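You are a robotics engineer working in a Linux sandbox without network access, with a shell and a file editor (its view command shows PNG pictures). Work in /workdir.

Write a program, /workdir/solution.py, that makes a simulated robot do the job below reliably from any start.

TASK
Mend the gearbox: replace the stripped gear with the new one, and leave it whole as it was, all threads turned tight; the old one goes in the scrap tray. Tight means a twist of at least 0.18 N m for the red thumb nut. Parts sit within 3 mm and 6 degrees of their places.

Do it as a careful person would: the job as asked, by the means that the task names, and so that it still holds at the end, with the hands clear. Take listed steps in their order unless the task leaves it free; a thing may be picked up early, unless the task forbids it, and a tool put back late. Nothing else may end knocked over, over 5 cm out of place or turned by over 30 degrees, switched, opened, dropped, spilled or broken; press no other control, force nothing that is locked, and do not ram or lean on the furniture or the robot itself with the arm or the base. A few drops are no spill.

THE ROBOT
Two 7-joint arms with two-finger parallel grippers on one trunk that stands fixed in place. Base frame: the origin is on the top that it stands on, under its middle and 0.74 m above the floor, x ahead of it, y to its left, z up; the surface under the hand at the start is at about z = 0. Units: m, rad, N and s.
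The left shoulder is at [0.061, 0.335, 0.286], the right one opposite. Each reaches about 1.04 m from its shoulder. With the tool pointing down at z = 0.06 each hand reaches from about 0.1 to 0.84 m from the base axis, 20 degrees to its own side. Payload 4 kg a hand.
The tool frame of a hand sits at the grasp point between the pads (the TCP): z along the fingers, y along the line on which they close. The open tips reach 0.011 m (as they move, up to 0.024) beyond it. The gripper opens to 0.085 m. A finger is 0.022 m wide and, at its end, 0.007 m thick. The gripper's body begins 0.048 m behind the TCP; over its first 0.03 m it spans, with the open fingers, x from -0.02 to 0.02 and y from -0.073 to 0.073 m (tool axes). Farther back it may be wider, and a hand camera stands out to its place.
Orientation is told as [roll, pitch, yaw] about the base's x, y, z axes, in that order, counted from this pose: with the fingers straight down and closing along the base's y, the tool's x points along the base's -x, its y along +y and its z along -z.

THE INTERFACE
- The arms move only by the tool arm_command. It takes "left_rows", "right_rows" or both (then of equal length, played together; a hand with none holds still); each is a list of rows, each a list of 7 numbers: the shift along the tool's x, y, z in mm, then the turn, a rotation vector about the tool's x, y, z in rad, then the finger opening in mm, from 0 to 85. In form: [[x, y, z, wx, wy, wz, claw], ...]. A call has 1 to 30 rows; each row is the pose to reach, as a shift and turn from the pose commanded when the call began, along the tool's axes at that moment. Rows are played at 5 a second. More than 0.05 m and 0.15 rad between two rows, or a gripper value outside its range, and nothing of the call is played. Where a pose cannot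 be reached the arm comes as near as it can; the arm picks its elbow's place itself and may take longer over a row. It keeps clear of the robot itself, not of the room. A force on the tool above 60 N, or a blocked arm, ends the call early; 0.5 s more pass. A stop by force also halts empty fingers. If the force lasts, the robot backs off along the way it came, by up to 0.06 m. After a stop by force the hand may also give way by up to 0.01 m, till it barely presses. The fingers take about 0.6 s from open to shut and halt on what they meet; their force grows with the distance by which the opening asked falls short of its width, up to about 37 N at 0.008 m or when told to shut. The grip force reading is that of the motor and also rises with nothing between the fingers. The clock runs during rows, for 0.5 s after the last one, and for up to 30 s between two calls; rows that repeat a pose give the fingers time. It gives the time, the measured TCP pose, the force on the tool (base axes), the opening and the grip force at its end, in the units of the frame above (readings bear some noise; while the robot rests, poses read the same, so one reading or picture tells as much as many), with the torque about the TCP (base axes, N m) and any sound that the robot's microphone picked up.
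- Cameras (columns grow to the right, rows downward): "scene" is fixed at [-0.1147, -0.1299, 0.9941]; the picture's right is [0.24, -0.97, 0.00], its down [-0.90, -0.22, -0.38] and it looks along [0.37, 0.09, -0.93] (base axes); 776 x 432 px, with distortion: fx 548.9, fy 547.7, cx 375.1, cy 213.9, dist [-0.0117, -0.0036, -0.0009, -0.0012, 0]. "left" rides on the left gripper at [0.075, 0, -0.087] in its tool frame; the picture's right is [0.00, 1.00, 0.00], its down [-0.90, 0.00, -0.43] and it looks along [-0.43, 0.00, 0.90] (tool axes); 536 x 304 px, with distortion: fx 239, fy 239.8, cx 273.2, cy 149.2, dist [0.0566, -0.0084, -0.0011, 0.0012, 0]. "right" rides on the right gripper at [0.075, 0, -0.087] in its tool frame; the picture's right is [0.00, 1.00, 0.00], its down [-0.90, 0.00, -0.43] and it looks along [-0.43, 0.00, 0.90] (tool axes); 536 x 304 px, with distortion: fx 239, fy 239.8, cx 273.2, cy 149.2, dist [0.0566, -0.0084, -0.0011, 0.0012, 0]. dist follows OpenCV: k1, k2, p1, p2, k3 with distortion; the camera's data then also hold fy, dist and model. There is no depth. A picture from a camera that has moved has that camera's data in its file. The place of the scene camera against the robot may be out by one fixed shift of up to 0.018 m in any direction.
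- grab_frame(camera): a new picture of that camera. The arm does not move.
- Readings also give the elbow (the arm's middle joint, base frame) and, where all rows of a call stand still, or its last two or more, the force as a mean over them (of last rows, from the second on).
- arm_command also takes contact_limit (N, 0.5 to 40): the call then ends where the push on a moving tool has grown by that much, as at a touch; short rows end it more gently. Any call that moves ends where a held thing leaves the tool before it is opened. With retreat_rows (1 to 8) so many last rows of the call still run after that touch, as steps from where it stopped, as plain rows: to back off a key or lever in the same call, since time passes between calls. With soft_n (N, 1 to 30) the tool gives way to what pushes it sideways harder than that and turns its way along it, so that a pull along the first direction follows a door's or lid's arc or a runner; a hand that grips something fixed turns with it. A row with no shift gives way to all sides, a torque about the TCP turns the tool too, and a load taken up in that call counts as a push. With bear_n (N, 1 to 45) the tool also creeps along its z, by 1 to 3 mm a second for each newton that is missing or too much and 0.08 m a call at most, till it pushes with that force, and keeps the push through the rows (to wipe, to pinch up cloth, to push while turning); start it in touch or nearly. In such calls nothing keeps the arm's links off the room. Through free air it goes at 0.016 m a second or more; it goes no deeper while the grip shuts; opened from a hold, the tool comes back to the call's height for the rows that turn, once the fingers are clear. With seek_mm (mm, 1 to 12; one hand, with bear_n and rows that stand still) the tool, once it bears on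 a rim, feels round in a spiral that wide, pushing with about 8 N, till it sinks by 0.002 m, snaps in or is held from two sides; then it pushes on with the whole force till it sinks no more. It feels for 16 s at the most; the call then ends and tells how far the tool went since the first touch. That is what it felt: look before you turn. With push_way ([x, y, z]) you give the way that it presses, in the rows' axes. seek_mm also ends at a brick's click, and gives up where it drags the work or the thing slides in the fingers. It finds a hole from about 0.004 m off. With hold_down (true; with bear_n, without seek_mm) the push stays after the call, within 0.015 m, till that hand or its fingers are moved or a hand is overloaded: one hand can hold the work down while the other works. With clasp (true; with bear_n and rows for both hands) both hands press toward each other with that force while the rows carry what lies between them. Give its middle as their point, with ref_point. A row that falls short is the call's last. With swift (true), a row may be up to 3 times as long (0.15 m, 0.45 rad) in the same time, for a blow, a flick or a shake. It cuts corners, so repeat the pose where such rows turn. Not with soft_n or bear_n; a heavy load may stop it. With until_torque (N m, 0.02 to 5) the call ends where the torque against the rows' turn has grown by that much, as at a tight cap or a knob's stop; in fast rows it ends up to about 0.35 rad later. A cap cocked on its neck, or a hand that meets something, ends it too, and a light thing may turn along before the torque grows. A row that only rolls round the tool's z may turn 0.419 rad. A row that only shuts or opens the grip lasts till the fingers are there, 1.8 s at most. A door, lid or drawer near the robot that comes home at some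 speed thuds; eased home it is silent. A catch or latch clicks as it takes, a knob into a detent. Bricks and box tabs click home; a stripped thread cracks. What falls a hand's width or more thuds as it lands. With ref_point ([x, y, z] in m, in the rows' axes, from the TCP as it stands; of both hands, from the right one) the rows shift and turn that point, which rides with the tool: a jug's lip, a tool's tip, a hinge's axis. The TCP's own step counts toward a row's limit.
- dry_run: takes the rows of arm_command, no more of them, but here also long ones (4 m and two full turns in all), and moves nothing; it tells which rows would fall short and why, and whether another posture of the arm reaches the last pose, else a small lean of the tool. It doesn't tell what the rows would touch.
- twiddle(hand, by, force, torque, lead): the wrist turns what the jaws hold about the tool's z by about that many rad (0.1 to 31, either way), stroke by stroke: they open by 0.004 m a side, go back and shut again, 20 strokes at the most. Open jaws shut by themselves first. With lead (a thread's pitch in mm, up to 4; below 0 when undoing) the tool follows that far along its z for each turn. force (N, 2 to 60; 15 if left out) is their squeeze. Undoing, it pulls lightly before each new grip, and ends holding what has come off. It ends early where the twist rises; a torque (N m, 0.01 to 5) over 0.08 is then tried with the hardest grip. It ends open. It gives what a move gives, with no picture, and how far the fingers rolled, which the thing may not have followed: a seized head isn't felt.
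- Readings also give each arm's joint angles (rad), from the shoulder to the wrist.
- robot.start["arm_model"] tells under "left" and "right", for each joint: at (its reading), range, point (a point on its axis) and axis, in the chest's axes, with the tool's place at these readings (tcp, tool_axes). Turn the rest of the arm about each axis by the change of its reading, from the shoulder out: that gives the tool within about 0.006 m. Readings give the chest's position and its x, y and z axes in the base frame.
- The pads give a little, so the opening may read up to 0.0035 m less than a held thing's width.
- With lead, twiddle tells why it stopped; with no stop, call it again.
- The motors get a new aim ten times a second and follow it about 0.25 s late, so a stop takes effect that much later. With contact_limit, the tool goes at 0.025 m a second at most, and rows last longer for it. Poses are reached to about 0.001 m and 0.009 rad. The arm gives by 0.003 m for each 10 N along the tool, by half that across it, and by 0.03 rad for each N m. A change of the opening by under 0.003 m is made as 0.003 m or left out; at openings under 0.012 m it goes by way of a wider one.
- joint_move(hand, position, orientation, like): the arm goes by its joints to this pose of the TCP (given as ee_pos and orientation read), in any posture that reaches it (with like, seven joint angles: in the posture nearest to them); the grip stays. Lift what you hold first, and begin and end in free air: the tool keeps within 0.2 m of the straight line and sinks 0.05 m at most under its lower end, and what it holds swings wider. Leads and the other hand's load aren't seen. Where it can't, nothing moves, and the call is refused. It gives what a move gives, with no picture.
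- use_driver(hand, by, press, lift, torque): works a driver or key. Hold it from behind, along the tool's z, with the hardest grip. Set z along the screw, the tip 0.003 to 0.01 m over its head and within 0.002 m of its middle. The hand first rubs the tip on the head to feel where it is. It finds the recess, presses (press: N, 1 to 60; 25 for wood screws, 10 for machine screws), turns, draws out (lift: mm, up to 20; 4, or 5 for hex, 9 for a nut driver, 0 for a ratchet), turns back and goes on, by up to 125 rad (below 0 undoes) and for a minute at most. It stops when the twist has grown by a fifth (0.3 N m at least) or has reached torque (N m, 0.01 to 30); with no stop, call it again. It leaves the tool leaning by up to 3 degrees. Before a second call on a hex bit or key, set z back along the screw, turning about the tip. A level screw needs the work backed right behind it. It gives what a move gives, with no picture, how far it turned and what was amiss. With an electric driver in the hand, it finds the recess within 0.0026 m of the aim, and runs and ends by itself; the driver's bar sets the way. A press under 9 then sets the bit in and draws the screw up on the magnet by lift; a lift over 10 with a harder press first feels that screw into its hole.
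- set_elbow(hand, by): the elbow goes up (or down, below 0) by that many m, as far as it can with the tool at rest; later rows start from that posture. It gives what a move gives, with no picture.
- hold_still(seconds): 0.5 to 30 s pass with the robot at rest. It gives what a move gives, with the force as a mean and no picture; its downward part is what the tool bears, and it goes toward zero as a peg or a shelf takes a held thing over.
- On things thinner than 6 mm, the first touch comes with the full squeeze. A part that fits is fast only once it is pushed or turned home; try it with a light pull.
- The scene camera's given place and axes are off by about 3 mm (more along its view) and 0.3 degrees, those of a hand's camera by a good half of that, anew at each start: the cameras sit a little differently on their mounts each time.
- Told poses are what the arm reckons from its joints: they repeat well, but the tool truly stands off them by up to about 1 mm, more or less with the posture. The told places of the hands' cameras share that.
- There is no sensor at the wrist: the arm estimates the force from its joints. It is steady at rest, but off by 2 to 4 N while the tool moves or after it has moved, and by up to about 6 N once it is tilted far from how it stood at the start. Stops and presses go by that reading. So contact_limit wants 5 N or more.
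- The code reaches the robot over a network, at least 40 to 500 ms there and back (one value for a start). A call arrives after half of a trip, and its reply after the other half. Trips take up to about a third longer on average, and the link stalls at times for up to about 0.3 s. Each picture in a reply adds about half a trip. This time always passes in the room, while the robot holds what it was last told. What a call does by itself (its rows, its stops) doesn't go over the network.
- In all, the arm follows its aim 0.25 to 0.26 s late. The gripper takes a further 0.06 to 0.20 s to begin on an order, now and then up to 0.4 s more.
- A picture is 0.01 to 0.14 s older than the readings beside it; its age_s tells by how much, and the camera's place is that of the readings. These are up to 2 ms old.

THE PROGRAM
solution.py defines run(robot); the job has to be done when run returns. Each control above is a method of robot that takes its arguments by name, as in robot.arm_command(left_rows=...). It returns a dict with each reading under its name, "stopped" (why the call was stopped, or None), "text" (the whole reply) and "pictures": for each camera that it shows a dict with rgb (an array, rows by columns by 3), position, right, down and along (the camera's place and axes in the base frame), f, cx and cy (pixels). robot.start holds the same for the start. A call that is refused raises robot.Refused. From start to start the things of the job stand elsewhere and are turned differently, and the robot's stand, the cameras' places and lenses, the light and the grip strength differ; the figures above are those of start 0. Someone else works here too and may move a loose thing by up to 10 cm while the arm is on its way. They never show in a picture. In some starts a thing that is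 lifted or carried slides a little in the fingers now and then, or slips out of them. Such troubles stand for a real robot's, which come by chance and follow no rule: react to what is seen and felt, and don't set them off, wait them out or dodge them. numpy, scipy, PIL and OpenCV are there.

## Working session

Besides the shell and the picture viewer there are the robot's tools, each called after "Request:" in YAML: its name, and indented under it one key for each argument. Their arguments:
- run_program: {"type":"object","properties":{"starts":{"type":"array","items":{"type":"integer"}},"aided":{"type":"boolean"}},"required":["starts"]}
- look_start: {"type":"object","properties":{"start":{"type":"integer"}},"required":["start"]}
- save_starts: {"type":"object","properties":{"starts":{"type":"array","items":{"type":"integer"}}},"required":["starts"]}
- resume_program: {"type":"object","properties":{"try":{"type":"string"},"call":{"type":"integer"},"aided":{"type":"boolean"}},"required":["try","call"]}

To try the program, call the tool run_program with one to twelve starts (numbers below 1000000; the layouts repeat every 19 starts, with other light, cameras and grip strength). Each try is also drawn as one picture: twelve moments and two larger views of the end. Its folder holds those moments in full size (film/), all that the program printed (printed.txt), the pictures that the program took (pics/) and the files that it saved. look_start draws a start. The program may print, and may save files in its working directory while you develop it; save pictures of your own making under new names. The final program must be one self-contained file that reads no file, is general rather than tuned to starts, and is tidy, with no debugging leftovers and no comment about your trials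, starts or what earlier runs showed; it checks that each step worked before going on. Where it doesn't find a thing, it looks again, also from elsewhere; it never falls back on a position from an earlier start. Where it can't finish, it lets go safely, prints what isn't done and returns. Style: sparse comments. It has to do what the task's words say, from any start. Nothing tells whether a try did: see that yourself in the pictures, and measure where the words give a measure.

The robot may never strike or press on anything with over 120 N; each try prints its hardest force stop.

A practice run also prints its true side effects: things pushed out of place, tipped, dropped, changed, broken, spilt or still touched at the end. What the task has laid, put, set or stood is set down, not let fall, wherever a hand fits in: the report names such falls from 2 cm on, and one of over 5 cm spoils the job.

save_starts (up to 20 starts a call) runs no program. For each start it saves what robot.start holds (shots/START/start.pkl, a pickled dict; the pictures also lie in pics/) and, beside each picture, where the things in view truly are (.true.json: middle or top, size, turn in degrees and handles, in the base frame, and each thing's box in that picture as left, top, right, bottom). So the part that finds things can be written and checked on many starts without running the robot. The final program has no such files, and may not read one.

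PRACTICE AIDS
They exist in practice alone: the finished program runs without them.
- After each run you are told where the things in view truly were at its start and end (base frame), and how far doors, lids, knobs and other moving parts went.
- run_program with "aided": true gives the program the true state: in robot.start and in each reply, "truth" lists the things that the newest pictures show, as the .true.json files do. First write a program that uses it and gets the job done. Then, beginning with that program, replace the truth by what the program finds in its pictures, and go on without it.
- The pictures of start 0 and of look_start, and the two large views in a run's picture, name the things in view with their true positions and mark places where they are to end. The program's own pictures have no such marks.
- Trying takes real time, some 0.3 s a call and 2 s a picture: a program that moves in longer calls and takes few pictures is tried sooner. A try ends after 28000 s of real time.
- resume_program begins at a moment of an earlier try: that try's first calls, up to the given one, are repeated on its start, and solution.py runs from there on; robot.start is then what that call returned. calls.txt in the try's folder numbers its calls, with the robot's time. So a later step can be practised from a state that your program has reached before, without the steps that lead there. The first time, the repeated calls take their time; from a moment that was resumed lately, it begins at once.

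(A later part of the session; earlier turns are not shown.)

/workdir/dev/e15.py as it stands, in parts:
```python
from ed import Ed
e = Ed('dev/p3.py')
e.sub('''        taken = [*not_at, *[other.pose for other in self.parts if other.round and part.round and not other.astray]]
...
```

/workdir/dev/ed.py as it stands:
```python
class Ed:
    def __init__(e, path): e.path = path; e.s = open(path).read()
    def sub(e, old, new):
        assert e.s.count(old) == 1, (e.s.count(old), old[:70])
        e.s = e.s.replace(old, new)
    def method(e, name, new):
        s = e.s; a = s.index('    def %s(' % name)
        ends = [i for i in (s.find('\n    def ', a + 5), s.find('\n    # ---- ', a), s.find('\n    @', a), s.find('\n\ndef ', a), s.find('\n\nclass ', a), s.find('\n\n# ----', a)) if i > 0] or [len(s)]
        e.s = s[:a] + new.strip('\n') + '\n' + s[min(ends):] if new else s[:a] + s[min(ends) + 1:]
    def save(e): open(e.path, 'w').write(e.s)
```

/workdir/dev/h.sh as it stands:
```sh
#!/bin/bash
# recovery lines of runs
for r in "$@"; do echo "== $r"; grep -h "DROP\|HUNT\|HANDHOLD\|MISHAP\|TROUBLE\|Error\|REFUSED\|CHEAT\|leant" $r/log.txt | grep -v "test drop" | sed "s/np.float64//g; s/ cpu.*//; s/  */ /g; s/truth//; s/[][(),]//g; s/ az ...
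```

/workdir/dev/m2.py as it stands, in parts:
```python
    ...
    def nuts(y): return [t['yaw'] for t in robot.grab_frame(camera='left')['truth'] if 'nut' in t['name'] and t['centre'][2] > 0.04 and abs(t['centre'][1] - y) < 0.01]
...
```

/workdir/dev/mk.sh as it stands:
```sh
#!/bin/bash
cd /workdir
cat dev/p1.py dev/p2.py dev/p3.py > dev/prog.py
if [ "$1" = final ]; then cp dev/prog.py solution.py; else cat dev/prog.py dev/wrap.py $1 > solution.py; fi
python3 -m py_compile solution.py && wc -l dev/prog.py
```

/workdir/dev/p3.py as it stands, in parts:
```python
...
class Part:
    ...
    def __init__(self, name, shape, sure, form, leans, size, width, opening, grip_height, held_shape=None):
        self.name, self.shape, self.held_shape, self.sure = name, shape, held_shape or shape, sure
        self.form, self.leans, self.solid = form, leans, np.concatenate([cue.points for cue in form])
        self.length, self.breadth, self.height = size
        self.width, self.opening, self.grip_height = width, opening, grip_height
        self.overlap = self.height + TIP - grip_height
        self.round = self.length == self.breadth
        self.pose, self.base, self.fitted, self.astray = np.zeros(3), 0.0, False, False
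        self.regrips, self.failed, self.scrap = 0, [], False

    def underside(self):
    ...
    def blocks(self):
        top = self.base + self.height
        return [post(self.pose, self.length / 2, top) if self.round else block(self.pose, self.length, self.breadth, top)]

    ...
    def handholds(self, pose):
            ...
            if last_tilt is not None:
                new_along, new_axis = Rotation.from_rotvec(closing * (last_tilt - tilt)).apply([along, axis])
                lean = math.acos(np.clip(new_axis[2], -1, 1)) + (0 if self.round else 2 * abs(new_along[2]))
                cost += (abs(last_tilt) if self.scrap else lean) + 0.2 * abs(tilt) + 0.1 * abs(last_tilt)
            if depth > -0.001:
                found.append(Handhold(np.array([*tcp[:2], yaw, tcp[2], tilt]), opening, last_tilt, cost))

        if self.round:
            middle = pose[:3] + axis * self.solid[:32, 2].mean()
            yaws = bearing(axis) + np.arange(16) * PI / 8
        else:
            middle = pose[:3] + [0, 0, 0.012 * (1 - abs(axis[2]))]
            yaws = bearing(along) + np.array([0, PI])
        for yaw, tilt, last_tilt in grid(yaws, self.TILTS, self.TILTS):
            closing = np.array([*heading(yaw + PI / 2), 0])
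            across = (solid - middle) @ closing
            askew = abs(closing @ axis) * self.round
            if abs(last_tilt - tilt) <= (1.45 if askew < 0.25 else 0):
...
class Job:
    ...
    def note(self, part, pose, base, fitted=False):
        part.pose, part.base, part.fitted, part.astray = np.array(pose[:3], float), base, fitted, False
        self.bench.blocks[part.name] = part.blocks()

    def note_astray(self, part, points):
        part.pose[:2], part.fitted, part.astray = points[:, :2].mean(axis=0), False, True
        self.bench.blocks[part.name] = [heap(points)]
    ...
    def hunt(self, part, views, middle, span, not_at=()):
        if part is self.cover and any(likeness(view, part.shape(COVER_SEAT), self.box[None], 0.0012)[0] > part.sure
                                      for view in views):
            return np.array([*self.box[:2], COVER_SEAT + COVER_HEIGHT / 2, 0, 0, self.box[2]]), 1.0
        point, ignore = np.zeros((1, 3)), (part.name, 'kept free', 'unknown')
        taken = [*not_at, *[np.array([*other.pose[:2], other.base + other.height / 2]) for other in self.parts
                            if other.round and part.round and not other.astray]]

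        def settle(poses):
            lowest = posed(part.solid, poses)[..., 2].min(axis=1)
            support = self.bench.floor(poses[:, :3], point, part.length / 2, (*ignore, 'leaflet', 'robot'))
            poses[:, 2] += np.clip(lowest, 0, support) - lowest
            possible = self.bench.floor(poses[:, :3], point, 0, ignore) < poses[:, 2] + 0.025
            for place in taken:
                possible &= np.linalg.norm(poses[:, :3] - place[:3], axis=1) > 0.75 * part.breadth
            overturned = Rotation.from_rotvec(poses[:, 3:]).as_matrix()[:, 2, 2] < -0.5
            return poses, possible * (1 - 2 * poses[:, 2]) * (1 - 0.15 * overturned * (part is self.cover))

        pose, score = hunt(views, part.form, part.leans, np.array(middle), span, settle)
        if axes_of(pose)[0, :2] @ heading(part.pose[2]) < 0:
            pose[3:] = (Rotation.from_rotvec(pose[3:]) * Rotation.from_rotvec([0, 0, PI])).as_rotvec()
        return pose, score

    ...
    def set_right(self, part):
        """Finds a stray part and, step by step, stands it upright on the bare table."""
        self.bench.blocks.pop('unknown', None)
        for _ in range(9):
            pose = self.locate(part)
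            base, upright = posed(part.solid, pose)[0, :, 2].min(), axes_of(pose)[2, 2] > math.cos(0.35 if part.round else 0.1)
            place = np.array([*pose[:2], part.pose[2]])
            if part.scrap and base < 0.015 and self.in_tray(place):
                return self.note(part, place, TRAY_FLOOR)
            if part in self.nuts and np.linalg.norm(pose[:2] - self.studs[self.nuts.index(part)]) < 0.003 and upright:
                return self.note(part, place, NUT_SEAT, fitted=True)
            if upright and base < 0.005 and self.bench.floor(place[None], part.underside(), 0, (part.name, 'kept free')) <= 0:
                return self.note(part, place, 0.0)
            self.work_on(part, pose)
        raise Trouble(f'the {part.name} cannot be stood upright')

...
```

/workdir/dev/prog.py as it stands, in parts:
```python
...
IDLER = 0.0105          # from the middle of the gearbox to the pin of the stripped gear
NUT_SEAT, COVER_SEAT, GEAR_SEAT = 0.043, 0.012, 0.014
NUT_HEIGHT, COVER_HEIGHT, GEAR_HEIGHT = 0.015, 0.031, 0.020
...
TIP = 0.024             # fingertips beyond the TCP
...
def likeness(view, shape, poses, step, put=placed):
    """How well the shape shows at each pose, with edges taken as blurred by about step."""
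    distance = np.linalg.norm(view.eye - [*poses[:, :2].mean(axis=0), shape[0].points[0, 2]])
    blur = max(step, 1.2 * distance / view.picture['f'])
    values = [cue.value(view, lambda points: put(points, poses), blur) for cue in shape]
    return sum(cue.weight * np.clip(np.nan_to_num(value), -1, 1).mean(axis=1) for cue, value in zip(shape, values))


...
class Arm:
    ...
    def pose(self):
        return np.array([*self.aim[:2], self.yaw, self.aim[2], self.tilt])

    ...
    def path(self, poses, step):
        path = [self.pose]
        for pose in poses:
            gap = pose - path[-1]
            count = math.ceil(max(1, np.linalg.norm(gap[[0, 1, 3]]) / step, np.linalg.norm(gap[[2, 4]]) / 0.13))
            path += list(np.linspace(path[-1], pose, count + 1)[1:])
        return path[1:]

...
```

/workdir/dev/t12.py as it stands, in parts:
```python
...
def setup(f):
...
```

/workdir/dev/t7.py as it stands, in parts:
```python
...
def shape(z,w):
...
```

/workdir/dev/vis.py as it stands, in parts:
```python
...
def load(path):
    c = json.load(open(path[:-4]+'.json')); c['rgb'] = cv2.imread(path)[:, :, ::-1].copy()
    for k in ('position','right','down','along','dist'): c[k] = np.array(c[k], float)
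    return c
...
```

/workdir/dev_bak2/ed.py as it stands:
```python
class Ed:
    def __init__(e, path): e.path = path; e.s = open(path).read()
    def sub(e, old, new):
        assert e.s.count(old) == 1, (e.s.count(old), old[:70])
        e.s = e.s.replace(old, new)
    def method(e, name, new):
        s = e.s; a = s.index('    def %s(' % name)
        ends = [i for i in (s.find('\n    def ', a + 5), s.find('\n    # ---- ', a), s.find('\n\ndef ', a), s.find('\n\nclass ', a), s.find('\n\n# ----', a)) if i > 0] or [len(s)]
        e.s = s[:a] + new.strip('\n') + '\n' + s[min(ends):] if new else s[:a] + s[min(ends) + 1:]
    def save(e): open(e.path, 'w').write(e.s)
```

```bash
cd /workdir; cat dev/p1.py
```

```text
"""Mends the gearbox: nuts and cover off, stripped gear to the tray, new gear in, cover and nuts on.

A flat pose is (x, y, yaw); a hand pose is (x, y, yaw, z, tilt), the tilt being about the line on
which the fingers close; a free pose is a part's middle and a rotation vector. Units: m, rad, N.
"""
import math
from collections import namedtuple
from functools import cached_property

import cv2
import numpy as np
from scipy.optimize import least_squares
from scipy.spatial.transform import Rotation

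PI = math.pi

# Sizes of the parts.
STUD = 0.068            # from the middle of the gearbox to each stud
IDLER = 0.0105          # from the middle of the gearbox to the pin of the stripped gear
NUT_SEAT, COVER_SEAT, GEAR_SEAT = 0.043, 0.012, 0.014
NUT_HEIGHT, COVER_HEIGHT, GEAR_HEIGHT = 0.015, 0.031, 0.020
PIN_TOP, TRAY_FLOOR = 0.0365, 0.004
LEAFLET_WIDTH, LEAFLET_HEIGHT, LEAFLET_LEAN, LEAFLET_DEPTH = 0.42, 0.265, 0.135, 0.195
PITCH, THREAD_TURNS = 0.001, 6

TIP = 0.024             # fingertips beyond the TCP
WRIST = 0.31            # wrist behind the TCP


class Mishap(Exception):
    """A step went wrong and can be tried again."""


class Trouble(Exception):
    """The job cannot go on."""


def heading(yaw):
    return np.array([math.cos(yaw), math.sin(yaw)])


def bearing(vector):
    return math.atan2(vector[1], vector[0])


def wrap(angle, period=2 * PI):
    return (angle + period / 2) % period - period / 2


def placed(points, poses):
    """Points (m, 3) of a thing at each of n flat poses, as (n, m, 3)."""
    poses = np.atleast_2d(poses)
    cos, sin = np.cos(poses[:, 2:3]), np.sin(poses[:, 2:3])
    x = poses[:, 0:1] + cos * points[..., 0] - sin * points[..., 1]
    y = poses[:, 1:2] + sin * points[..., 0] + cos * points[..., 1]
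    return np.stack([x, y, np.broadcast_to(points[..., 2], x.shape)], axis=-1)


def posed(points, poses):
    """Points (m, 3) of a thing at each of n free poses, as (n, m, 3)."""
    poses = np.atleast_2d(poses)
    turned = Rotation.from_rotvec(poses[:, 3:]).as_matrix().reshape(-1, 3) @ points.T
    return turned.reshape(len(poses), 3, -1).transpose(0, 2, 1) + poses[:, None, :3]


def tilted(points, tilt):
    cos, sin = np.cos(tilt), np.sin(tilt)
    x, y, z = np.moveaxis(points, -1, 0)
    return np.stack(np.broadcast_arrays(cos * x + sin * z, y, cos * z - sin * x), axis=-1)


def grid(*axes):
    return np.stack(np.meshgrid(*axes, indexing='ij'), axis=-1).reshape(-1, len(axes))


def ramp(value, low, high):
    return np.clip((value - low) / (high - low), 0, 1)


# ---------------------------------------------------------------- seeing

class View:
    """A picture, its camera (corrected by the mount's error) and maps of what its pixels are like."""
    FIELD = 1.4, 1.0

    def __init__(self, picture, mount=np.zeros(6), tint=None):
        self.picture, self.tint = picture, tint
        told = np.array([picture['right'], picture['down'], picture['along']])
        self.axes = Rotation.from_rotvec(mount[3:]).as_matrix() @ told
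        self.eye = np.array(picture['position']) + mount[:3] @ told
        self.mask = np.zeros(picture['rgb'].shape[:2], np.float32)

    def project(self, points):
        p = self.picture
        k1, k2, p1, p2, k3 = p['dist']
        local = ((points - self.eye) @ self.axes.T).astype(np.float32)
        depth = np.maximum(local[..., 2], 0.005)
        x, y = [np.clip(local[..., i] / depth, -limit, limit) for i, limit in enumerate(self.FIELD)]
        r2 = x * x + y * y
        gain = 1 + r2 * (k1 + r2 * (k2 + r2 * k3))
        u = x * gain + 2 * p1 * x * y + p2 * (r2 + 2 * x * x)
        v = y * gain + 2 * p2 * x * y + p1 * (r2 + 2 * y * y)
        return (u * p['f'] + p['cx']).astype(np.float32), (v * p['fy'] + p['cy']).astype(np.float32)

    def sample(self, feature, points):
        """The feature at points (n, m, 3); NaN outside the picture and where it is masked."""
        return cv2.remap((getattr(self, feature).T + self.mask.T).T, *self.project(points), cv2.INTER_LINEAR,
                         borderMode=cv2.BORDER_CONSTANT, borderValue=(math.nan,) * 4)

    def mask_out(self, points):
        local = (points - self.eye) @ self.axes.T
        points = points[(abs(local[:, :2]) < local[:, 2:] * self.FIELD).all(axis=1)]
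        if len(points):
            pixels = np.stack(self.project(points), axis=-1).round().astype(np.int32)
            cv2.fillConvexPoly(self.mask, cv2.convexHull(pixels), math.nan)

    @cached_property
    def rgb(self):
        return cv2.GaussianBlur(self.picture['rgb'].astype(np.float32), (0, 0), 0.7) + 8

    @cached_property
    def light(self):
        return np.log(self.rgb.mean(axis=2))

    @cached_property
    def dark(self):
        return -self.light

    @cached_property
    def hue(self):
        """Log ratios of red to green and of blue to green, less those of the table if known."""
        ratios = np.log(self.rgb[..., [0, 2]] / self.rgb[..., 1:2])
        return ratios if self.tint is None else (ratios - self.tint).astype(np.float32)

    @cached_property
    def cool(self):
        return cv2.GaussianBlur(self.hue[..., 1] - self.hue[..., 0], (0, 0), 1.0)

    @cached_property
    def red(self):
        excess = (self.rgb[..., 0] - 1.35 * self.rgb[..., 1]) / (0.6 * math.exp(np.median(self.light)))
        return np.sqrt(np.clip(excess, 0, 1.5))

    @cached_property
    def brown(self):
        near_red = ramp(cv2.dilate(self.hue[..., 0].copy(), np.ones((7, 7))), 0.5, 0.7)
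        return ramp(self.hue[..., 0], 0.06, 0.18) * ramp(self.hue[..., 1], -0.6, -0.4) * (1 - near_red)

    @cached_property
    def blue(self):
        return ramp(self.cool, 0.25, 0.65)

    @cached_property
    def green(self):
        return ramp(-cv2.GaussianBlur(self.hue[..., 0], (0, 0), 1.0), 0.0, 0.07) * (1 - ramp(self.cool, 0.3, 0.45))

    @cached_property
    def yellow(self):
        return ramp(-self.hue[..., 1], 0.2, 0.55) * (1 - ramp(self.hue[..., 0], 0.25, 0.4))

    @cached_property
    def pale(self):
        bright = ramp(self.light - np.median(self.light), -0.9, -0.6)
        return (ramp(self.cool, 0.02, 0.17) * (1 - ramp(self.cool, 0.3, 0.45)) * bright).astype(np.float32)

    @cached_property
    def cream(self):
        return self.pale * (1 - ramp(cv2.GaussianBlur(self.cool, (0, 0), 1.0), 0.18, 0.24))

    @cached_property
    def table(self):
        return 1 - ramp(np.linalg.norm(cv2.GaussianBlur(self.hue, (0, 0), 1.2), axis=2), 0.05, 0.12)


def circle(radius, z, x=0.0, count=20):
    """An outline: its points and their outward normals."""
    turn = np.linspace(0, 2 * PI, count, endpoint=False)
    normals = np.stack([np.cos(turn), np.sin(turn), 0 * turn], axis=1)
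    return normals * radius + [x, 0, z], normals


def line(start, end, normal, count):
    return np.linspace(start, end, count), np.tile(np.array(normal, float), (count, 1))


def joined(*outlines):
    return tuple(np.concatenate(part) for part in zip(*outlines))


def rectangle(length, width, z, x=0.0, count=6):
    a, b = length / 2, width / 2
    return joined(*[line([x - 0.85 * a, s * b, z], [x + 0.85 * a, s * b, z], [0, s, 0], count) for s in (-1, 1)],
                  *[line([x + s * a, -0.85 * b, z], [x + s * a, 0.85 * b, z], [s, 0, 0], count) for s in (-1, 1)])


# One thing to see of a shape. value(view, put, blur) tells how well it shows at each point, put placing the points.
Cue = namedtuple('Cue', 'feature weight points value')


def edge(feature, weight, outline):
    """More of the feature inside the outline than outside it."""
    points, normals = outline

    def value(view, put, blur):
        return view.sample(feature, put(points - blur * normals)) - view.sample(feature, put(points + blur * normals))

    return Cue(feature, weight, points, value)


def patch(feature, weight, outline):
    """The feature at the points themselves."""
    return Cue(feature, weight, outline[0], lambda view, put, blur: view.sample(feature, put(outline[0])))


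def silhouette(feature, weight, outline):
    """An edge at those of a solid's points that stand out farthest as the camera sees them."""
    def value(view, put, blur):
        solids = put(outline[0])
        sight = solids.mean(axis=1) - view.eye
        across = np.cross(sight, view.axes[1])
        plane = np.stack([across, np.cross(sight, across)], axis=1)
        ways = circle(1, 0, count=16)[0][:, :2] @ (plane / np.linalg.norm(plane, axis=2, keepdims=True))
        points = np.take_along_axis(solids, (ways @ solids.transpose(0, 2, 1)).argmax(axis=2)[..., None], axis=1)
        return view.sample(feature, points - blur * ways) - view.sample(feature, points + blur * ways)

    return Cue(feature, weight, outline[0], value)


def bore(weight, z):
    """A dark hole at whichever of the axis' ends, z and -z, is nearer to the camera."""
    ends = [edge('dark', weight, circle(0.003, end, count=10)) for end in (z, -z)]

    def value(view, put, blur):
        distance = np.linalg.norm(put(np.array([[0, 0, z], [0, 0, -z]])) - view.eye, axis=2)
        return np.where(distance[:, :1] < distance[:, 1:], *[end.value(view, put, blur) for end in ends])

    return Cue('dark', weight, ends[0].points, value)


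def nut_shape(z):
    return [edge('red', 1.6, joined(circle(0.0129, z + NUT_HEIGHT, count=28), circle(0.0129, z, count=28))),
            edge('red', -1.0, circle(0.0034, z + NUT_HEIGHT, count=16))]


def gear_shape(z):
    return [edge('pale', 0.6, circle(0.016, z + 0.007)), patch('pale', 0.3, circle(0.011, z + 0.008)),
            patch('table', 0.3, circle(0.028, 0, count=12)), edge('dark', 0.8, circle(0.003, z + GEAR_HEIGHT, count=12))]


def bore_shape(z):
    return [edge('dark', 1.5, circle(0.003, z + GEAR_HEIGHT, count=16))]


def old_gear_shape(z):
    return [edge('brown', 0.6, circle(0.0165, z + 0.007)), patch('brown', 0.6, circle(0.0115, z + 0.008)),
            edge('dark', 0.5, circle(0.003, z + GEAR_HEIGHT, count=12))]


def cover_shape(z):
    top = z + COVER_HEIGHT
    ears = [joined(line([s * 0.079, -0.009, top], [s * 0.079, 0.009, top], [s, 0, 0], 12),
                   *[line([s * 0.061, t * 0.013, top], [s * 0.076, t * 0.013, top], [0, t, 0], 5) for t in (-1, 1)])
            for s in (-1, 1)]
    holes = joined(*[circle(0.0038, top, s * STUD, 12) for s in (-1, 1)])
    sides = joined(*[line([-0.05, s * 0.0275, top], [0.05, s * 0.0275, top], [0, s, 0], 10) for s in (-1, 1)])
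    return [edge('dark', 1.2, joined(*ears)), edge('table', -0.5, sides),
            edge('cool', -1.0, holes), edge('dark', -0.3, holes)]


def box_shape():
    nuts = joined(*[circle(0.009, NUT_SEAT + NUT_HEIGHT, s * STUD, 8) for s in (-1, 1)])
    return [patch('red', 0.5, nuts), edge('blue', 0.6, rectangle(0.194, 0.078, 0.003))]


def tray_shape():
    return [edge('yellow', 0.6, rectangle(0.11, 0.09, 0.022, count=8)),
            patch('yellow', -0.8, rectangle(0.128, 0.108, 0.016)),
            patch('yellow', 0.5, rectangle(0.08, 0.06, 0.016, count=3))]


def leaflet_shape():
    """The leaning board; its pose is the middle of its foot, with x pointing to its back."""
    half = LEAFLET_WIDTH / 2
    foot = line([0, -half, 0], [0, half, 0], [-1, 0, 0], 20)
    sides = joined(*[line([0, s * half, 0], [0.7 * LEAFLET_LEAN, s * half, 0.7 * LEAFLET_HEIGHT], [0, s, 0], 10)
                     for s in (-1, 1)])
    face = joined(*[line([k * LEAFLET_LEAN, -0.9 * half, k * LEAFLET_HEIGHT],
                         [k * LEAFLET_LEAN, 0.9 * half, k * LEAFLET_HEIGHT], [0, 0, 0], 8) for k in (0.1, 0.4)])
    return [edge('table', -1.0, joined(foot, sides)), edge('pale', 1.0, joined(foot, sides)), patch('pale', 0.4, face)]


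def rim(outline, rise):
    """The outline as an edge of a solid, its normals leaning up or down."""
    return outline[0], (outline[1] + [0, 0, rise]) / math.sqrt(2)


def wheel_form(feature, radius, face):
    """A nut or gear about its middle, as it shows in any attitude: a disc with its flat face at z = face, and a hub."""
    rims = joined(circle(radius, face, count=16), circle(radius, -0.002, count=16), circle(0.0072, -face, count=12))
    inside = joined(circle(0.7 * radius, face / 2, count=8), circle(0.005, -face / 2, count=4))
    return [silhouette(feature, 1.0, rims), patch(feature, 0.3, inside), bore(0.5, face)]


def cover_form():
    """The cover about its middle, as it shows in any attitude."""
    top = COVER_HEIGHT / 2
    plate, mouth = rim(rectangle(0.116, 0.055, top, count=5), 1), rim(rectangle(0.116, 0.055, -top, count=5), -1)
    ears = joined(*[line([s * 0.079, -0.009, top], [s * 0.079, 0.009, top], [s, 0, 0], 4) for s in (-1, 1)],
                  *[line([s * 0.062, t * 0.013, top], [s * 0.076, t * 0.013, top], [0, t, 0], 3)
                    for s in (-1, 1) for t in (-1, 1)])
    underneath = ears[0] - [0, 0, 0.003], ears[1]
    return [edge('green', 1.0, joined(plate, mouth)), edge('dark', 1.4, joined(rim(ears, 1), rim(underneath, -1))),
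            edge('dark', 0.8, mouth), patch('green', 0.2, line([-0.05, 0, top], [0.05, 0, top], [0, 0, 0], 6))]


def likeness(view, shape, poses, step, put=placed):
    """How well the shape shows at each pose, with edges taken as blurred by about step."""
    distance = np.linalg.norm(view.eye - [*poses[:, :2].mean(axis=0), shape[0].points[0, 2]])
    blur = max(step, 1.2 * distance / view.picture['f'])
    values = [cue.value(view, lambda points: put(points, poses), blur) for cue in shape]
    return sum(cue.weight * np.clip(np.nan_to_num(value), -1, 1).mean(axis=1) for cue, value in zip(shape, values))


def fit(views, shape, guess, span, turn=0.0, step=0.002, grain=0.0001, allowed=None):
    """Coarse to fine search within span and turn of the guess. Gives the pose and its best view's score."""
    lever = max(np.linalg.norm(cue.points[:, :2], axis=1).max() for cue in shape)
    pose, reach = np.array(guess, float), np.array([*np.broadcast_to(span, 2), turn])
    while True:
        steps = np.array([step, step, step / lever])
        poses = pose + grid(*[np.arange(-n, n + 1) for n in np.ceil(reach / steps - 1e-6)]) * steps
        if allowed:
            poses = poses[allowed(poses)]
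        if not len(poses):
            return pose, 0.0
        scores = np.concatenate([[likeness(view, shape, part, step) for view in views]
                                 for part in np.array_split(poses, len(poses) // 5000 + 1)], axis=1)
        best = np.argmax((scores * abs(scores)).sum(axis=0))
        pose = poses[best]
        if step <= grain:
            return pose, scores[:, best].max()
        reach = np.minimum(reach, 1.5 * steps)
        step /= 3


def hunt(views, form, leans, middle, span, settle):
    """Seeks a part in any attitude, by random guesses that climb while the worse ones are dropped.

    settle brings free poses to rest and tells how likely each is. Gives the pose and its score.
    """
    def scored(poses):
        poses, odds = settle(poses)
        sights = sum(np.isfinite(view.sample('light', posed(form[0].points[::5], poses))).mean(axis=1) for view in views)
        squares = sum(np.maximum(likeness(view, form, poses, step, posed), 0) ** 2 for view in views)
        return poses, odds * np.sqrt(squares / np.maximum(sights + 0.5, 2))

    def guesses(count):
        turns = Rotation.from_euler('ZX', np.column_stack([random.uniform(0, 2 * PI, count), random.choice(leans, count)]))
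        return np.column_stack([middle[:2] + random.uniform(-1, 1, (count, 2)) * span,
                                random.uniform(0, 0.07, count), turns.as_rotvec()])

    random = np.random.default_rng(0)
    lever = np.linalg.norm(form[0].points, axis=1).max()
    step = 0.002 + lever / 10
    poses, scores = joined(*[scored(guesses(4000)) for _ in range(12 if np.max(span) > 0.1 else 3)])
    for count in np.geomspace(400, 2, 18).astype(int):
        tries = 3000 // count
        poses = np.repeat(poses[np.argsort(-scores)[:count]], tries, axis=0)
        nudges = step * random.normal(size=poses.shape) * random.uniform(0, 1.3, (len(poses), 1))
        nudges[::tries] = 0
        turns = Rotation.from_rotvec(nudges[:, 3:] * 1.5 / lever) * Rotation.from_rotvec(poses[:, 3:])
        poses, scores = scored(np.column_stack([poses[:, :3] + nudges[:, :3], turns.as_rotvec()]))
        best = scores.reshape(count, tries).argmax(axis=1) + tries * np.arange(count)
        poses, scores, step = poses[best], scores[best], 0.89 * step
    return poses[np.argmax(scores)], scores.max()


def table_tint(views, outline, pose):
    hues = np.concatenate([View(view.picture).sample('hue', placed(outline[0], pose))[0] for view in views])
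    return np.nanmedian(hues, axis=0)


def calibrate(sightings, places):
    """Solves for the mount's error and the nuts' places from sightings (picture, nut number, place seen)."""
    top = NUT_SEAT + NUT_HEIGHT

    def misfit(unknown):
        mount, nuts = unknown[:6], unknown[6:].reshape(2, 2)
        pixels = [np.subtract(View(picture, mount).project(np.array([*nuts[k], top])),
                              View(picture).project(np.array([*seen, top]))) for picture, k, seen in sightings]
        return np.concatenate([np.ravel(pixels) / 0.3, mount[:3] / 0.002, mount[3:] / 0.003,
                               [(np.linalg.norm(nuts[0] - nuts[1]) - 2 * STUD) / 0.0005]])

    def slope(unknown):
        return np.stack([(misfit(unknown + d) - misfit(unknown - d)) / 4e-4 for d in 2e-4 * np.eye(10)], axis=1)

    result = least_squares(misfit, np.concatenate([np.zeros(6), np.ravel(places)]), slope, loss='soft_l1', max_nfev=30)
    return result.x[:6], result.x[6:].reshape(2, 2)
```

```bash
cd /workdir; cat dev/t12.py; ls runs/*/hunt*.pkl | wc -l; du -sh runs; df -h /workdir | tail -1
```

```text
"""Offline replay of saved hunts: python3 dev/t12.py 'glob' [pic]"""
import sys,glob,pickle,time,os
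os.environ['OMP_NUM_THREADS']='1'; os.environ['OPENBLAS_NUM_THREADS']='1'
src=''.join(open('dev/p%d.py'%k).read() for k in (1,2,3)); exec(compile(src,'prog','exec'))
cv2.setNumThreads(1)
np.set_printoptions(suppress=True,precision=1,linewidth=200)
class R: start={'left_ee_pos':[0.2,0,0.3],'left_orientation':[0,0,0],'left_gripper_width':0.085,'left_elbow':[0,0,0],'left_joint angles':[0]*7}
def setup(f):
    d=pickle.load(open(f,'rb')); j=Job(R); j.bench.blocks=d['blocks']; j.mount,j.tint=d['mount'],d['tint']
    for p,(n,pose,astray) in zip(j.parts,d['parts']): p.pose,p.astray=pose,astray
    for p in j.parts:
        if p.name in d['blocks'] and not p.astray: p.base=d['blocks'][p.name][0][1]-p.height
    c=d['blocks']['gearbox'][0][0]; j.box=np.array([*c.mean(axis=0),bearing(c[3]-c[0])])
    views=[]
    for pic,m in d['views']:
        v=View(pic,j.mount,j.tint); views.append(v)
        if 'leaflet' in d['blocks']:
            c=d['blocks']['leaflet'][0][0]; way=(c[3]-c[0])/np.linalg.norm(c[3]-c[0]); foot=[*((c[0]+c[1])/2+0.004*way),bearing(way)]
            face=grid(np.linspace(0,1,20),np.linspace(-0.5,0.5,20))[:,[0,1,0]]
            v.mask_out(placed(face*[LEAFLET_LEAN,LEAFLET_WIDTH,LEAFLET_HEIGHT],foot)[0])
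        T=np.array([pic['right'],pic['down'],pic['along']]); Y=T[0]; X=-0.9*T[1]-0.43*T[2]; Z=np.cross(X,Y); tcp=np.array(pic['position'])-0.075*X+0.087*Z
        for s in (-1,1): v.mask_out(tcp+grid([-0.014,0.014],s*np.linspace(0.04,0.075,5),np.linspace(-0.04,0.014,9))@np.array([X,Y,Z]))
    return d,j,[p for p in j.parts if p.name==d['part']][0],views
def tiles(views,part,p,n=3,size=170):
    out=[]; lever=np.linalg.norm(part.solid,axis=1).max()
    for v in views[:n]:
        P=p[:3]; u,w=v.project(P); r=1.6*lever*v.picture['f']/max((P-v.eye)@v.axes[2],0.05); h=size/2
        M=np.array([[r/h,0,u-r],[0,r/h,w-r]],np.float32)
        t=cv2.warpAffine(v.picture['rgb'][...,::-1].copy(),M,(size,size),flags=cv2.INTER_CUBIC|cv2.WARP_INVERSE_MAP)
        for x,y in zip(*v.project(posed(part.solid,p)[0])): cv2.circle(t,(int((x-u+r)*h/r),int((y-w+r)*h/r)),1,(0,255,255),-1)
        out.append(t)
    while len(out)<n: out.append(out[0]*0)
    return np.hstack(out)
def one(f):
    d,j,part,views=setup(f); t=time.time()
    p,s=j.hunt(part,views,d['middle'],d['span'],*d['not_at'])
    tr=d['truth'][0] if d['truth'] else ([0,0,0],0,-1)
    lean=np.degrees(np.arccos(axes_of(p)[2,2]))
    txt='%s %s %-10s lean %3.0f (%3s) err %s score %.2f (was %.2f) %.1fs'%(f[5:-4].replace('_start','_').replace('/hunt',' '),'wide' if np.max(d['span'])>0.1 else 'near',part.name[:10],lean,tr[2],(p[:3]-tr[0])*1000,s,d['score'],time.time()-t)
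    T=tiles(views,part,p); cv2.putText(T,f[9:-4]+' %.2f'%s,(2,12),0,0.4,(255,255,255))
    return txt,T
if __name__=='__main__':
    from multiprocessing import Pool
    files=sorted(sum([glob.glob('runs/'+g+'.pkl') for g in sys.argv[1:]],[]))
    with Pool(os.cpu_count()) as pool: res=pool.map(one,files,1)
    for t,_ in res: print(t)
    T=[x[1] for x in res][:24]
    while len(T)%3: T.append(T[0]*0)
    cv2.imwrite('pics/t.png',np.vstack([np.hstack(T[i:i+3]) for i in range(0,len(T),3)]))
485
2.5G	runs
/dev/vda        252G  3.9G   78G   5% /
```

```bash
cd /workdir; cat > dev/t17.py <<'E'
import sys; sys.path.insert(0,'dev')
from t12 import *
np.set_printoptions(precision=2)
for f in sorted(glob.glob('runs/*/hunt*.pkl')):
    d=pickle.load(open(f,'rb'))
    if d['part']!='stripped gear' or 'not_at' not in d: continue
    try: d,j,part,views=setup(f)
    except Exception as e: continue
    pin=np.array([j.box[0],j.box[1]+IDLER,0])
    tr=d['truth'][0] if d['truth'] else None
    seated=tr and np.linalg.norm(np.array(tr[0])-[*pin[:2],0.024])<0.004
    s=np.array([likeness(v,part.shape(GEAR_SEAT),pin[None],0.0012)[0] for v in views])
    s2=np.array([likeness(v,part.shape(GEAR_SEAT)[:2],pin[None],0.002)[0] for v in views])
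    near=tr and np.linalg.norm(np.array(tr[0])[:2]-pin[:2])
    if seated or s.max()>0.35: print(f[5:],'SEATED' if seated else 'dist %.3f'%(near or -1),s,s2,tr)
E
python3 dev/t17.py
```

```text
041_start11/hunt09.pkl SEATED [-0.22  0.88  0.81] [0.1  0.98 0.96] ([0.14, -0.034, 0.024], -89.0, 0)
041_start11/hunt10.pkl SEATED [0.76 0.71 0.56] [0.97 0.94 0.75] ([0.14, -0.034, 0.024], -89.0, 0)
041_start11/hunt11.pkl SEATED [0.75 0.79 0.51] [1.   0.98 0.78] ([0.14, -0.034, 0.024], -89.0, 0)
041_start11/hunt12.pkl SEATED [0.71 0.71 0.51] [0.97 1.   0.75] ([0.14, -0.034, 0.024], -89.0, 0)
041_start14/hunt07.pkl SEATED [0.   0.42 0.83] [0.   0.59 0.91] ([0.19, -0.084, 0.024], -90.0, 0)
041_start14/hunt08.pkl SEATED [0.73 0.63 0.33] [1.01 0.96 0.68] ([0.19, -0.084, 0.024], -90.0, 0)
041_start14/hunt09.pkl SEATED [0.71 0.6  0.37] [1.   0.99 0.71] ([0.19, -0.084, 0.024], -90.0, 0)
041_start14/hunt10.pkl SEATED [0.74 0.68 0.33] [1.01 1.02 0.7 ] ([0.19, -0.084, 0.024], -90.0, 0)
041_start14/hunt11.pkl SEATED [0.79 0.6  0.39] [1.03 1.   0.74] ([0.19, -0.084, 0.024], -88.0, 0)
041_start2/hunt06.pkl SEATED [0.   0.23 0.85] [0.   0.44 0.92] ([0.19, -0.085, 0.024], -90.0, 0)
041_start2/hunt07.pkl SEATED [0.62 0.76 0.41] [0.97 1.02 0.68] ([0.19, -0.085, 0.024], -90.0, 0)
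041_start6/hunt01.pkl SEATED [ 0.   -0.03 -0.05] [0. 0. 0.] ([0.19, -0.084, 0.024], -90.0, 0)
041_start6/hunt02.pkl SEATED [-0.07 -0.01  0.2 ] [0. 0. 0.] ([0.19, -0.084, 0.024], -90.0, 0)
```

```bash
cd /workdir; N=40 dev/h.sh runs/041_start6 runs/041_start14 runs/041_start2 runs/041_start17
```

```text
== runs/041_start6
188 DROP stripped gear  0.193 -0.088 1.570 0.085 0. 
195 HUNT wide stripped gear  0.248 -0.086 0.011 lean 169 score 1.20  0.19 -0.084 0.024 -90.0 0 err  58.3 -2.1 -12.9
205 HUNT near stripped gear  0.248 -0.084 0.011 lean 177 score 1.28  0.19 -0.084 0.024 -90.0 0 err  58.7 -0.8 -12.4
206 HANDHOLD stripped gear  0.243 -0.085 3.199 0.035 0.3  open 0.048 last 0.0 cost 0.09 failed 0
238 HUNT near stripped gear  0.243 -0.276 0.015 lean 165 score 1.17  0.245 -0.275 0.014 -105.0 180 err -1.8 -1.2 1.5
266 MISHAP the cover is not where it was
273 HUNT wide cover 0.291 0.093 0.016 lean 1 score 0.89  0.292 0.094 0.016 -75.0 0 err -0.4 -0.7 0.1
284 HUNT near cover 0.291 0.093 0.016 lean 1 score 0.78  0.292 0.094 0.016 -75.0 0 err -0.7 -0.4 0.2
== runs/041_start14
162 DROP second nut  0.139 -0.161 2.252 0.085 0. 
169 HUNT wide second nut  0.138 -0.159 0.009 lean 172 score 1.33  0.14 -0.16 0.008 -38.0 0 err -1.3 0.4 1.2
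179 HUNT near second nut  0.140 -0.160 0.008 lean 4 score 1.19  0.14 -0.16 0.008 -38.0 0 err  0.2 -0.2 0.1
180 HANDHOLD second nut  0.140 -0.160 0.227 0.029 0.  open 0.040 last 0.0 cost 0.12 failed 0
205 HUNT near second nut  0.264 -0.159 0.007 lean 3 score 1.31  0.265 -0.159 0.008 85.0 0 err -0.4 -0.1 -0.1
211 DROP cover  0.189 -0.095 1.570 0.042 0. 
218 HUNT wide cover  0.189 -0.095 0.027 lean 0 score 1.00  0.19 -0.095 0.028 -90.0 0 err -0.4 -0.3 -0.5
228 HUNT near cover  0.189 -0.095 0.027 lean 0 score 1.00  0.19 -0.095 0.028 -90.0 0 err -0.4 -0.3 -0.5
229 HANDHOLD cover  0.189 -0.095 1.567 0.046 0.  open 0.068 last 0.0 cost 0.00 failed 0
251 HUNT near cover 0.204 0.065 0.016 lean 2 score 0.97  0.205 0.065 0.016 -30.0 0 err -0.2 0.2 0.4
261 DROP stripped gear  0.189 -0.084 1.568 0.070 0. 
268 HUNT wide stripped gear  0.186 -0.084 0.019 lean 52 score 0.80  0.19 -0.084 0.024 -90.0 0 err -4. -0.4 -4.7
279 HUNT near stripped gear  0.186 -0.085 0.016 lean 106 score 0.87  0.19 -0.084 0.024 -90.0 0 err -3.6 -1.6 -7.8
280 HANDHOLD stripped gear  0.192 -0.084 3.407 0.036 0.  open 0.048 last 0.0 cost 0.00 failed 0
295 HUNT near stripped gear  0.186 -0.085 0.016  lean 112 score 0.87  0.19 -0.084 0.024 -90.0 0 err -3.7 -1.4 -8. 
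296 HANDHOLD stripped gear  0.191 -0.084 2.956 0.037 0.  open 0.048 last 0.0 cost 0.35 failed 1
311 HUNT near stripped gear  0.187 -0.083 0.014 lean 130 score 0.89  0.19 -0.084 0.024 -90.0 0 err -2.7 0.4 -9.3
312 HANDHOLD stripped gear  0.191 -0.084 2.447 0.037 0.  open 0.048 last 0.0 cost 0.29 failed 2
330 HUNT near stripped gear  0.187 -0.082 0.012 lean 130 score 0.93  0.19 -0.084 0.024 -88.0 0 err  -3. 1.2 -11.1
331 HANDHOLD stripped gear  0.191 -0.084 1.935 0.035 0.  open 0.048 last 0.0 cost 0.54 failed 3
354 HUNT near stripped gear  0.212 -0.282 0.013 lean 4 score 1.10  0.213 -0.283 0.014 -98.0 0 err -0.3 0.6 -0.6
== runs/041_start2
89 DROP first nut  0.190 -0.027 3.216 0.082 0. 
96 HUNT wide first nut  0.190 -0.027 0.057 lean 161 score 1.04  0.19 -0.027 0.056 -14.0 0 err  0.4 -0.1 1.3
107 HUNT near first nut  0.190 -0.026 0.055 lean 2 score 1.20  0.19 -0.027 0.056 -14.0 0 err  0.2 0.2 -0.2
223 DROP second nut  0.197 -0.155 3.056 0.096 0. 
230 HUNT wide second nut  0.237 -0.114 0.008 lean 6 score 1.19  0.238 -0.114 0.008 -101.0 0 err -0.5 -0.5 0.2
240 HUNT near second nut  0.237 -0.113 0.008  lean 4 score 1.09  0.238 -0.114 0.008 -101.0 0 err -0.3 0.4 -0. 
241 HANDHOLD second nut  0.237 -0.113 2.901 0.029 0.  open 0.040 last 0.0 cost 0.11 failed 0
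264 HUNT near second nut  0.279 -0.055 0.007 lean 0 score 1.22  0.279 -0.055 0.008 -147.0 0 err  0.8 -0.2 -0.5
285 DROP stripped gear  0.190 -0.084 1.573 0.056 0. 
292 HUNT wide stripped gear  0.186 -0.083 0.013  lean 123 score 0.78  0.19 -0.085 0.024 -90.0 0 err  -3.3 1.6 -11. 
302 HUNT near stripped gear  0.193 -0.081 0.02  lean 46 score 0.83  0.19 -0.085 0.024 -90.0 0 err  3.1 3.2 -4. 
303 HANDHOLD stripped gear  0.190 -0.084 0.830 0.034 0.  open 0.048 last 0.0 cost 0.00 failed 0
331 HUNT near stripped gear  0.209 -0.275 0.012 lean 0 score 1.08  0.209 -0.275 0.014 -41.0 0 err  0.5 -0.3 -1.1
344 DROP new gear  0.244 -0.104 1.870 0.085 0. 
351 HUNT wide new gear  0.255 -0.102 0.010 lean 1 score 0.99  0.255 -0.102 0.01 -109.0 0 err  0.8 -0.9 0.3
360 HUNT near new gear  0.255 -0.102 0.010 lean 1 score 1.03  0.255 -0.102 0.01 -109.0 0 err  0.5 -0.2 0.2
386 MISHAP the cover slipped out
393 HUNT wide cover 0.255 0.028 0.015 lean 0 score 0.89  0.256 0.029 0.016 -46.0 0 err -0.6 -1. -0.5
403 HUNT near cover 0.256 0.028 0.015 lean 0 score 0.83  0.256 0.029 0.016 -46.0 0 err  0.1 -0.1 -0.5
404 HANDHOLD cover  0.258 0.026 2.334 0.034 -0.2  open 0.068 last -0.2 cost 0.06 failed 0
436 HUNT near cover 0.279 0.019 0.016 lean 2 score 0.80  0.279 0.02 0.016 -45.0 0 err  0.3 -0.8 0.4
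== runs/041_start17
188 DROP stripped gear  0.180 -0.193 2.191 0.102 0. 
195 HUNT wide stripped gear  0.182 -0.203 0.014 lean 16 score 0.54  0.18 -0.2 0.014 -50.0 15 err  2.2 -3.9 0.1
205 HUNT near stripped gear  0.179 -0.199 0.014 lean 13 score 1.19  0.18 -0.2 0.014 -50.0 15 err -0.5 0.4 0.3
206 HANDHOLD stripped gear  0.179 -0.198 1.660 0.027 0.  open 0.048 last 0.0 cost 0.09 failed 0
233 HUNT near stripped gear  0.173 -0.279 0.012 lean 2 score 1.13  0.173 -0.28 0.014 20.0 0 err  0. 0.5 -1.2
379 DROP second nut  0.279 -0.099 1.908 0.035 0. 
386 HUNT wide second nut  0.280 -0.098 0.007 lean 0 score 1.25  0.279 -0.099 0.008 -89.0 0 err  1.3 0.1 -0.5
396 HUNT near second nut  0.279 -0.099 0.007 lean 3 score 1.27  0.279 -0.099 0.008 -89.0 0 err  0. -0.2 -0.2
405 DROP second nut  0.278 -0.099 1.906 0.065 0. 
412 HUNT wide second nut  0.279 -0.098 0.008 lean 10 score 1.26  0.278 -0.1 0.008 -80.0 0 err 1. 1.5 0.6
421 HUNT near second nut  0.277 -0.099 0.007 lean 4 score 1.28  0.278 -0.1 0.008 -80.0 0 err -0.5 0.7 -0.1
431 DROP second nut  0.248 -0.120 2.230 0.082 0. 
438 HUNT wide second nut  0.249 -0.119 0.008 lean 10 score 1.30  0.249 -0.121 0.008 -62.0 0 err 0.1 1.1 0.6
447 HUNT near second nut  0.248 -0.120 0.008  lean 4 score 1.21  0.249 -0.121 0.008 -62.0 0 err -1. 0.3 0. 
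```

```bash
cd /workdir; python3 - <<'E'
import sys; sys.path.insert(0,'dev')
from ed import Ed
e=Ed('dev/p3.py')
e.sub("""        self.regrips, self.failed, self.scrap = 0, [], False
""","""        self.seat, self.regrips, self.failed, self.scrap = None, 0, [], False
""")
e.sub("""        self.bench.blocks[part.name] = part.blocks()
""","""        self.bench.blocks[part.name] = part.blocks()
        if fitted and part.seat is None:
            part.seat = np.array([*pose[:2], base + part.height / 2, 0, 0, pose[2]])
""")
e.sub("""        if part is self.cover and any(likeness(view, part.shape(COVER_SEAT), self.box[None], 0.0012)[0] > part.sure
                                      for view in views):
            return np.array([*self.box[:2], COVER_SEAT + COVER_HEIGHT / 2, 0, 0, self.box[2]]), 1.0
""","""        if part.seat is not None and part not in self.nuts:
            shape = part.shape(part.seat[2] - part.height / 2)
            if any(likeness(view, shape, part.seat[None, [0, 1, 5]], 0.0012)[0] > 0.5 for view in views):
                return part.seat, 1.0
""")
e.sub("""            if part in self.nuts and np.linalg.norm(pose[:2] - self.studs[self.nuts.index(part)]) < 0.003 and upright:
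                return self.note(part, place, NUT_SEAT, fitted=True)
""","""            if upright and part.seat is not None and np.linalg.norm((pose - part.seat)[:3] * [1, 1, 0.2]) < 0.003:
                return self.note(part, part.seat[[0, 1, 5]], base, fitted=True)
""")
e.save()
E
grep -n "NUT_SEAT" dev/p3.py
cat > dev/t17.py <<'E'
import sys; sys.path.insert(0,'dev')
from t12 import *
np.set_printoptions(precision=2)
for f in sorted(glob.glob('runs/*/hunt*.pkl')):
    d=pickle.load(open(f,'rb'))
    if d['part']!='cover' or 'not_at' not in d: continue
    try: d,j,part,views=setup(f)
    except Exception as e: continue
    tr=d['truth'][0] if d['truth'] else None
    seated=tr and np.linalg.norm(np.array(tr[0])-[*j.box[:2],0.028])<0.004
    s=np.array([likeness(v,part.shape(COVER_SEAT),j.box[None],0.0012)[0] for v in views])
    if seated or s.max()>0.3: print(f[5:],'SEATED' if seated else '',s,tr)
E
python3 dev/t17.py
```

```text
228:                pose, score = fit([view], nut_shape(NUT_SEAT), [*places[k], 0], 0.012)
240:            self.note(nut, [*stud, 0], NUT_SEAT, fitted=True)
651:        arm, z = self.arm, NUT_SEAT + nut.grip_height
672:        arm, mouth = self.arm, NUT_SEAT + THREAD_TURNS * PITCH
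687:        start = self.stroke_start(stud, NUT_SEAT + nut.grip_height + PITCH * max(THREAD_TURNS - turns, 0), 1.5)
711:        self.let_go(nut.hold(), [*stud, 0], NUT_SEAT, fitted=True)
712:        self.check_seat(nut, NUT_SEAT + NUT_HEIGHT)
030_start2/hunt14.pkl SEATED [0.12 0.43 0.5 ] ([0.19, -0.096, 0.028], -90.0, 0)
030_start2/hunt15.pkl SEATED [0.64 0.55 0.67] ([0.19, -0.096, 0.028], -90.0, 0)
030_start2/hunt16.pkl SEATED [0.12 0.43 0.5 ] ([0.19, -0.096, 0.028], -90.0, 0)
030_start2/hunt17.pkl SEATED [0.69 0.49 0.56] ([0.19, -0.096, 0.028], -90.0, 0)
030_start2/hunt18.pkl SEATED [0.12 0.43 0.5  0.82 0.67 0.   0.19 0.79] ([0.19, -0.096, 0.028], -90.0, 0)
030_start2/hunt19.pkl SEATED [0.82 0.69 0.43] ([0.19, -0.096, 0.028], -90.0, 0)
030_start2/hunt20.pkl SEATED [0.12 0.43 0.5  0.82 0.67 0.   0.19 0.79] ([0.19, -0.096, 0.028], -90.0, 0)
030_start2/hunt21.pkl SEATED [0.52 0.71 0.58] ([0.19, -0.096, 0.028], -90.0, 0)
033_start9/hunt01.pkl  [-0.02  0.31  0.11] ([0.204, -0.2, 0.016], -108.0, 0)
038_start12/hunt08.pkl  [0.24 0.13 0.36] ([0.156, -0.047, 0.032], -91.0, 14)
038_start12/hunt15.pkl  [0.05 0.32 0.19] ([0.155, -0.048, 0.032], -91.0, 13)
038_start12/hunt17.pkl  [0.05 0.32 0.19] ([0.155, -0.048, 0.032], -91.0, 13)
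038_start12/hunt20.pkl  [0.03 0.33 0.17] ([0.155, -0.048, 0.032], -91.0, 13)
038_start12/hunt22.pkl  [0.03 0.33 0.17] ([0.155, -0.048, 0.032], -91.0, 13)
038_start12/hunt23.pkl  [0.24 0.16 0.36] ([0.155, -0.048, 0.032], -91.0, 13)
038_start18/hunt01.pkl SEATED [0.25 0.73 0.35] ([0.19, -0.045, 0.028], -90.0, 0)
038_start18/hunt02.pkl SEATED [0.85 0.54 0.76] ([0.19, -0.045, 0.028], -90.0, 0)
038_start18/hunt03.pkl SEATED [0.25 0.73 0.35] ([0.19, -0.045, 0.028], -90.0, 0)
038_start18/hunt04.pkl SEATED [0.85 0.58 0.57] ([0.19, -0.045, 0.028], -90.0, 0)
038_start18/hunt05.pkl SEATED [0.25 0.73 0.35 0.91 0.64 0.13 0.29 0.66] ([0.19, -0.045, 0.028], -90.0, 0)
038_start18/hunt06.pkl SEATED [0.85 0.31 0.52] ([0.19, -0.045, 0.028], -90.0, 0)
038_start18/hunt07.pkl SEATED [0.25 0.73 0.35 0.91 0.64 0.13 0.29 0.66] ([0.19, -0.045, 0.028], -90.0, 0)
038_start18/hunt08.pkl SEATED [0.94 0.52 0.  ] ([0.19, -0.045, 0.028], -90.0, 0)
038_start7/hunt09.pkl  [0.31 0.18 0.08] ([0.175, -0.203, 0.016], -15.0, 0)
039_start11/hunt04.pkl SEATED [0.27 0.63 0.62] ([0.14, -0.045, 0.028], -90.0, 0)
039_start11/hunt05.pkl SEATED [0.67 0.66 0.59] ([0.14, -0.045, 0.028], -90.0, 0)
039_start8/hunt03.pkl SEATED [0.25 0.67 0.69] ([0.14, -0.044, 0.028], -90.0, 0)
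039_start8/hunt04.pkl SEATED [0.72 0.73 0.73] ([0.14, -0.044, 0.028], -90.0, 0)
041_start14/hunt04.pkl SEATED [0.14 0.52 0.73] ([0.19, -0.095, 0.028], -90.0, 0)
041_start14/hunt05.pkl SEATED [0.82 0.77 0.87] ([0.19, -0.095, 0.028], -90.0, 0)
```

```bash
cd /workdir; python3 - <<'E'
import sys; sys.path.insert(0,'dev')
from ed import Ed
e=Ed('dev/p3.py')
e.sub("0.0012)[0] > 0.5 for view in views)","0.0012)[0] > 0.45 for view in views)")
e.sub("return self.note(part, part.seat[[0, 1, 5]], base, fitted=True)","return self.note(part, place, base, fitted=True)")
e.sub("""            middle = pose[:3] + axis * self.solid[:32, 2].mean()
""","""            middle = pose[:3] + axis * self.disc
""")
e.sub("""        self.overlap = self.height + TIP - grip_height
""","""        self.overlap = self.height + TIP - grip_height
        self.disc = self.solid[np.linalg.norm(self.solid[:, :2], axis=1) > 0.45 * self.breadth, 2].mean()
""")
e.save()
E
dev/mk.sh; python3 - <<'E'
import sys; sys.path.insert(0,'/workdir/dev')
from t12 import *
j=Job(R)
for p in j.parts: print(p.name,p.disc,p.solid[:32,2].mean())
E
awk 'length>120' dev/prog.py | wc -l; awk 'length>125' dev/prog.py | wc -l
```

```text
1524 dev/prog.py
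cover 0.003 0.003875
first nut 0.00275 0.00275
second nut 0.00275 0.00275
new gear -0.006 -0.006
stripped gear -0.006 -0.006
9
3
```

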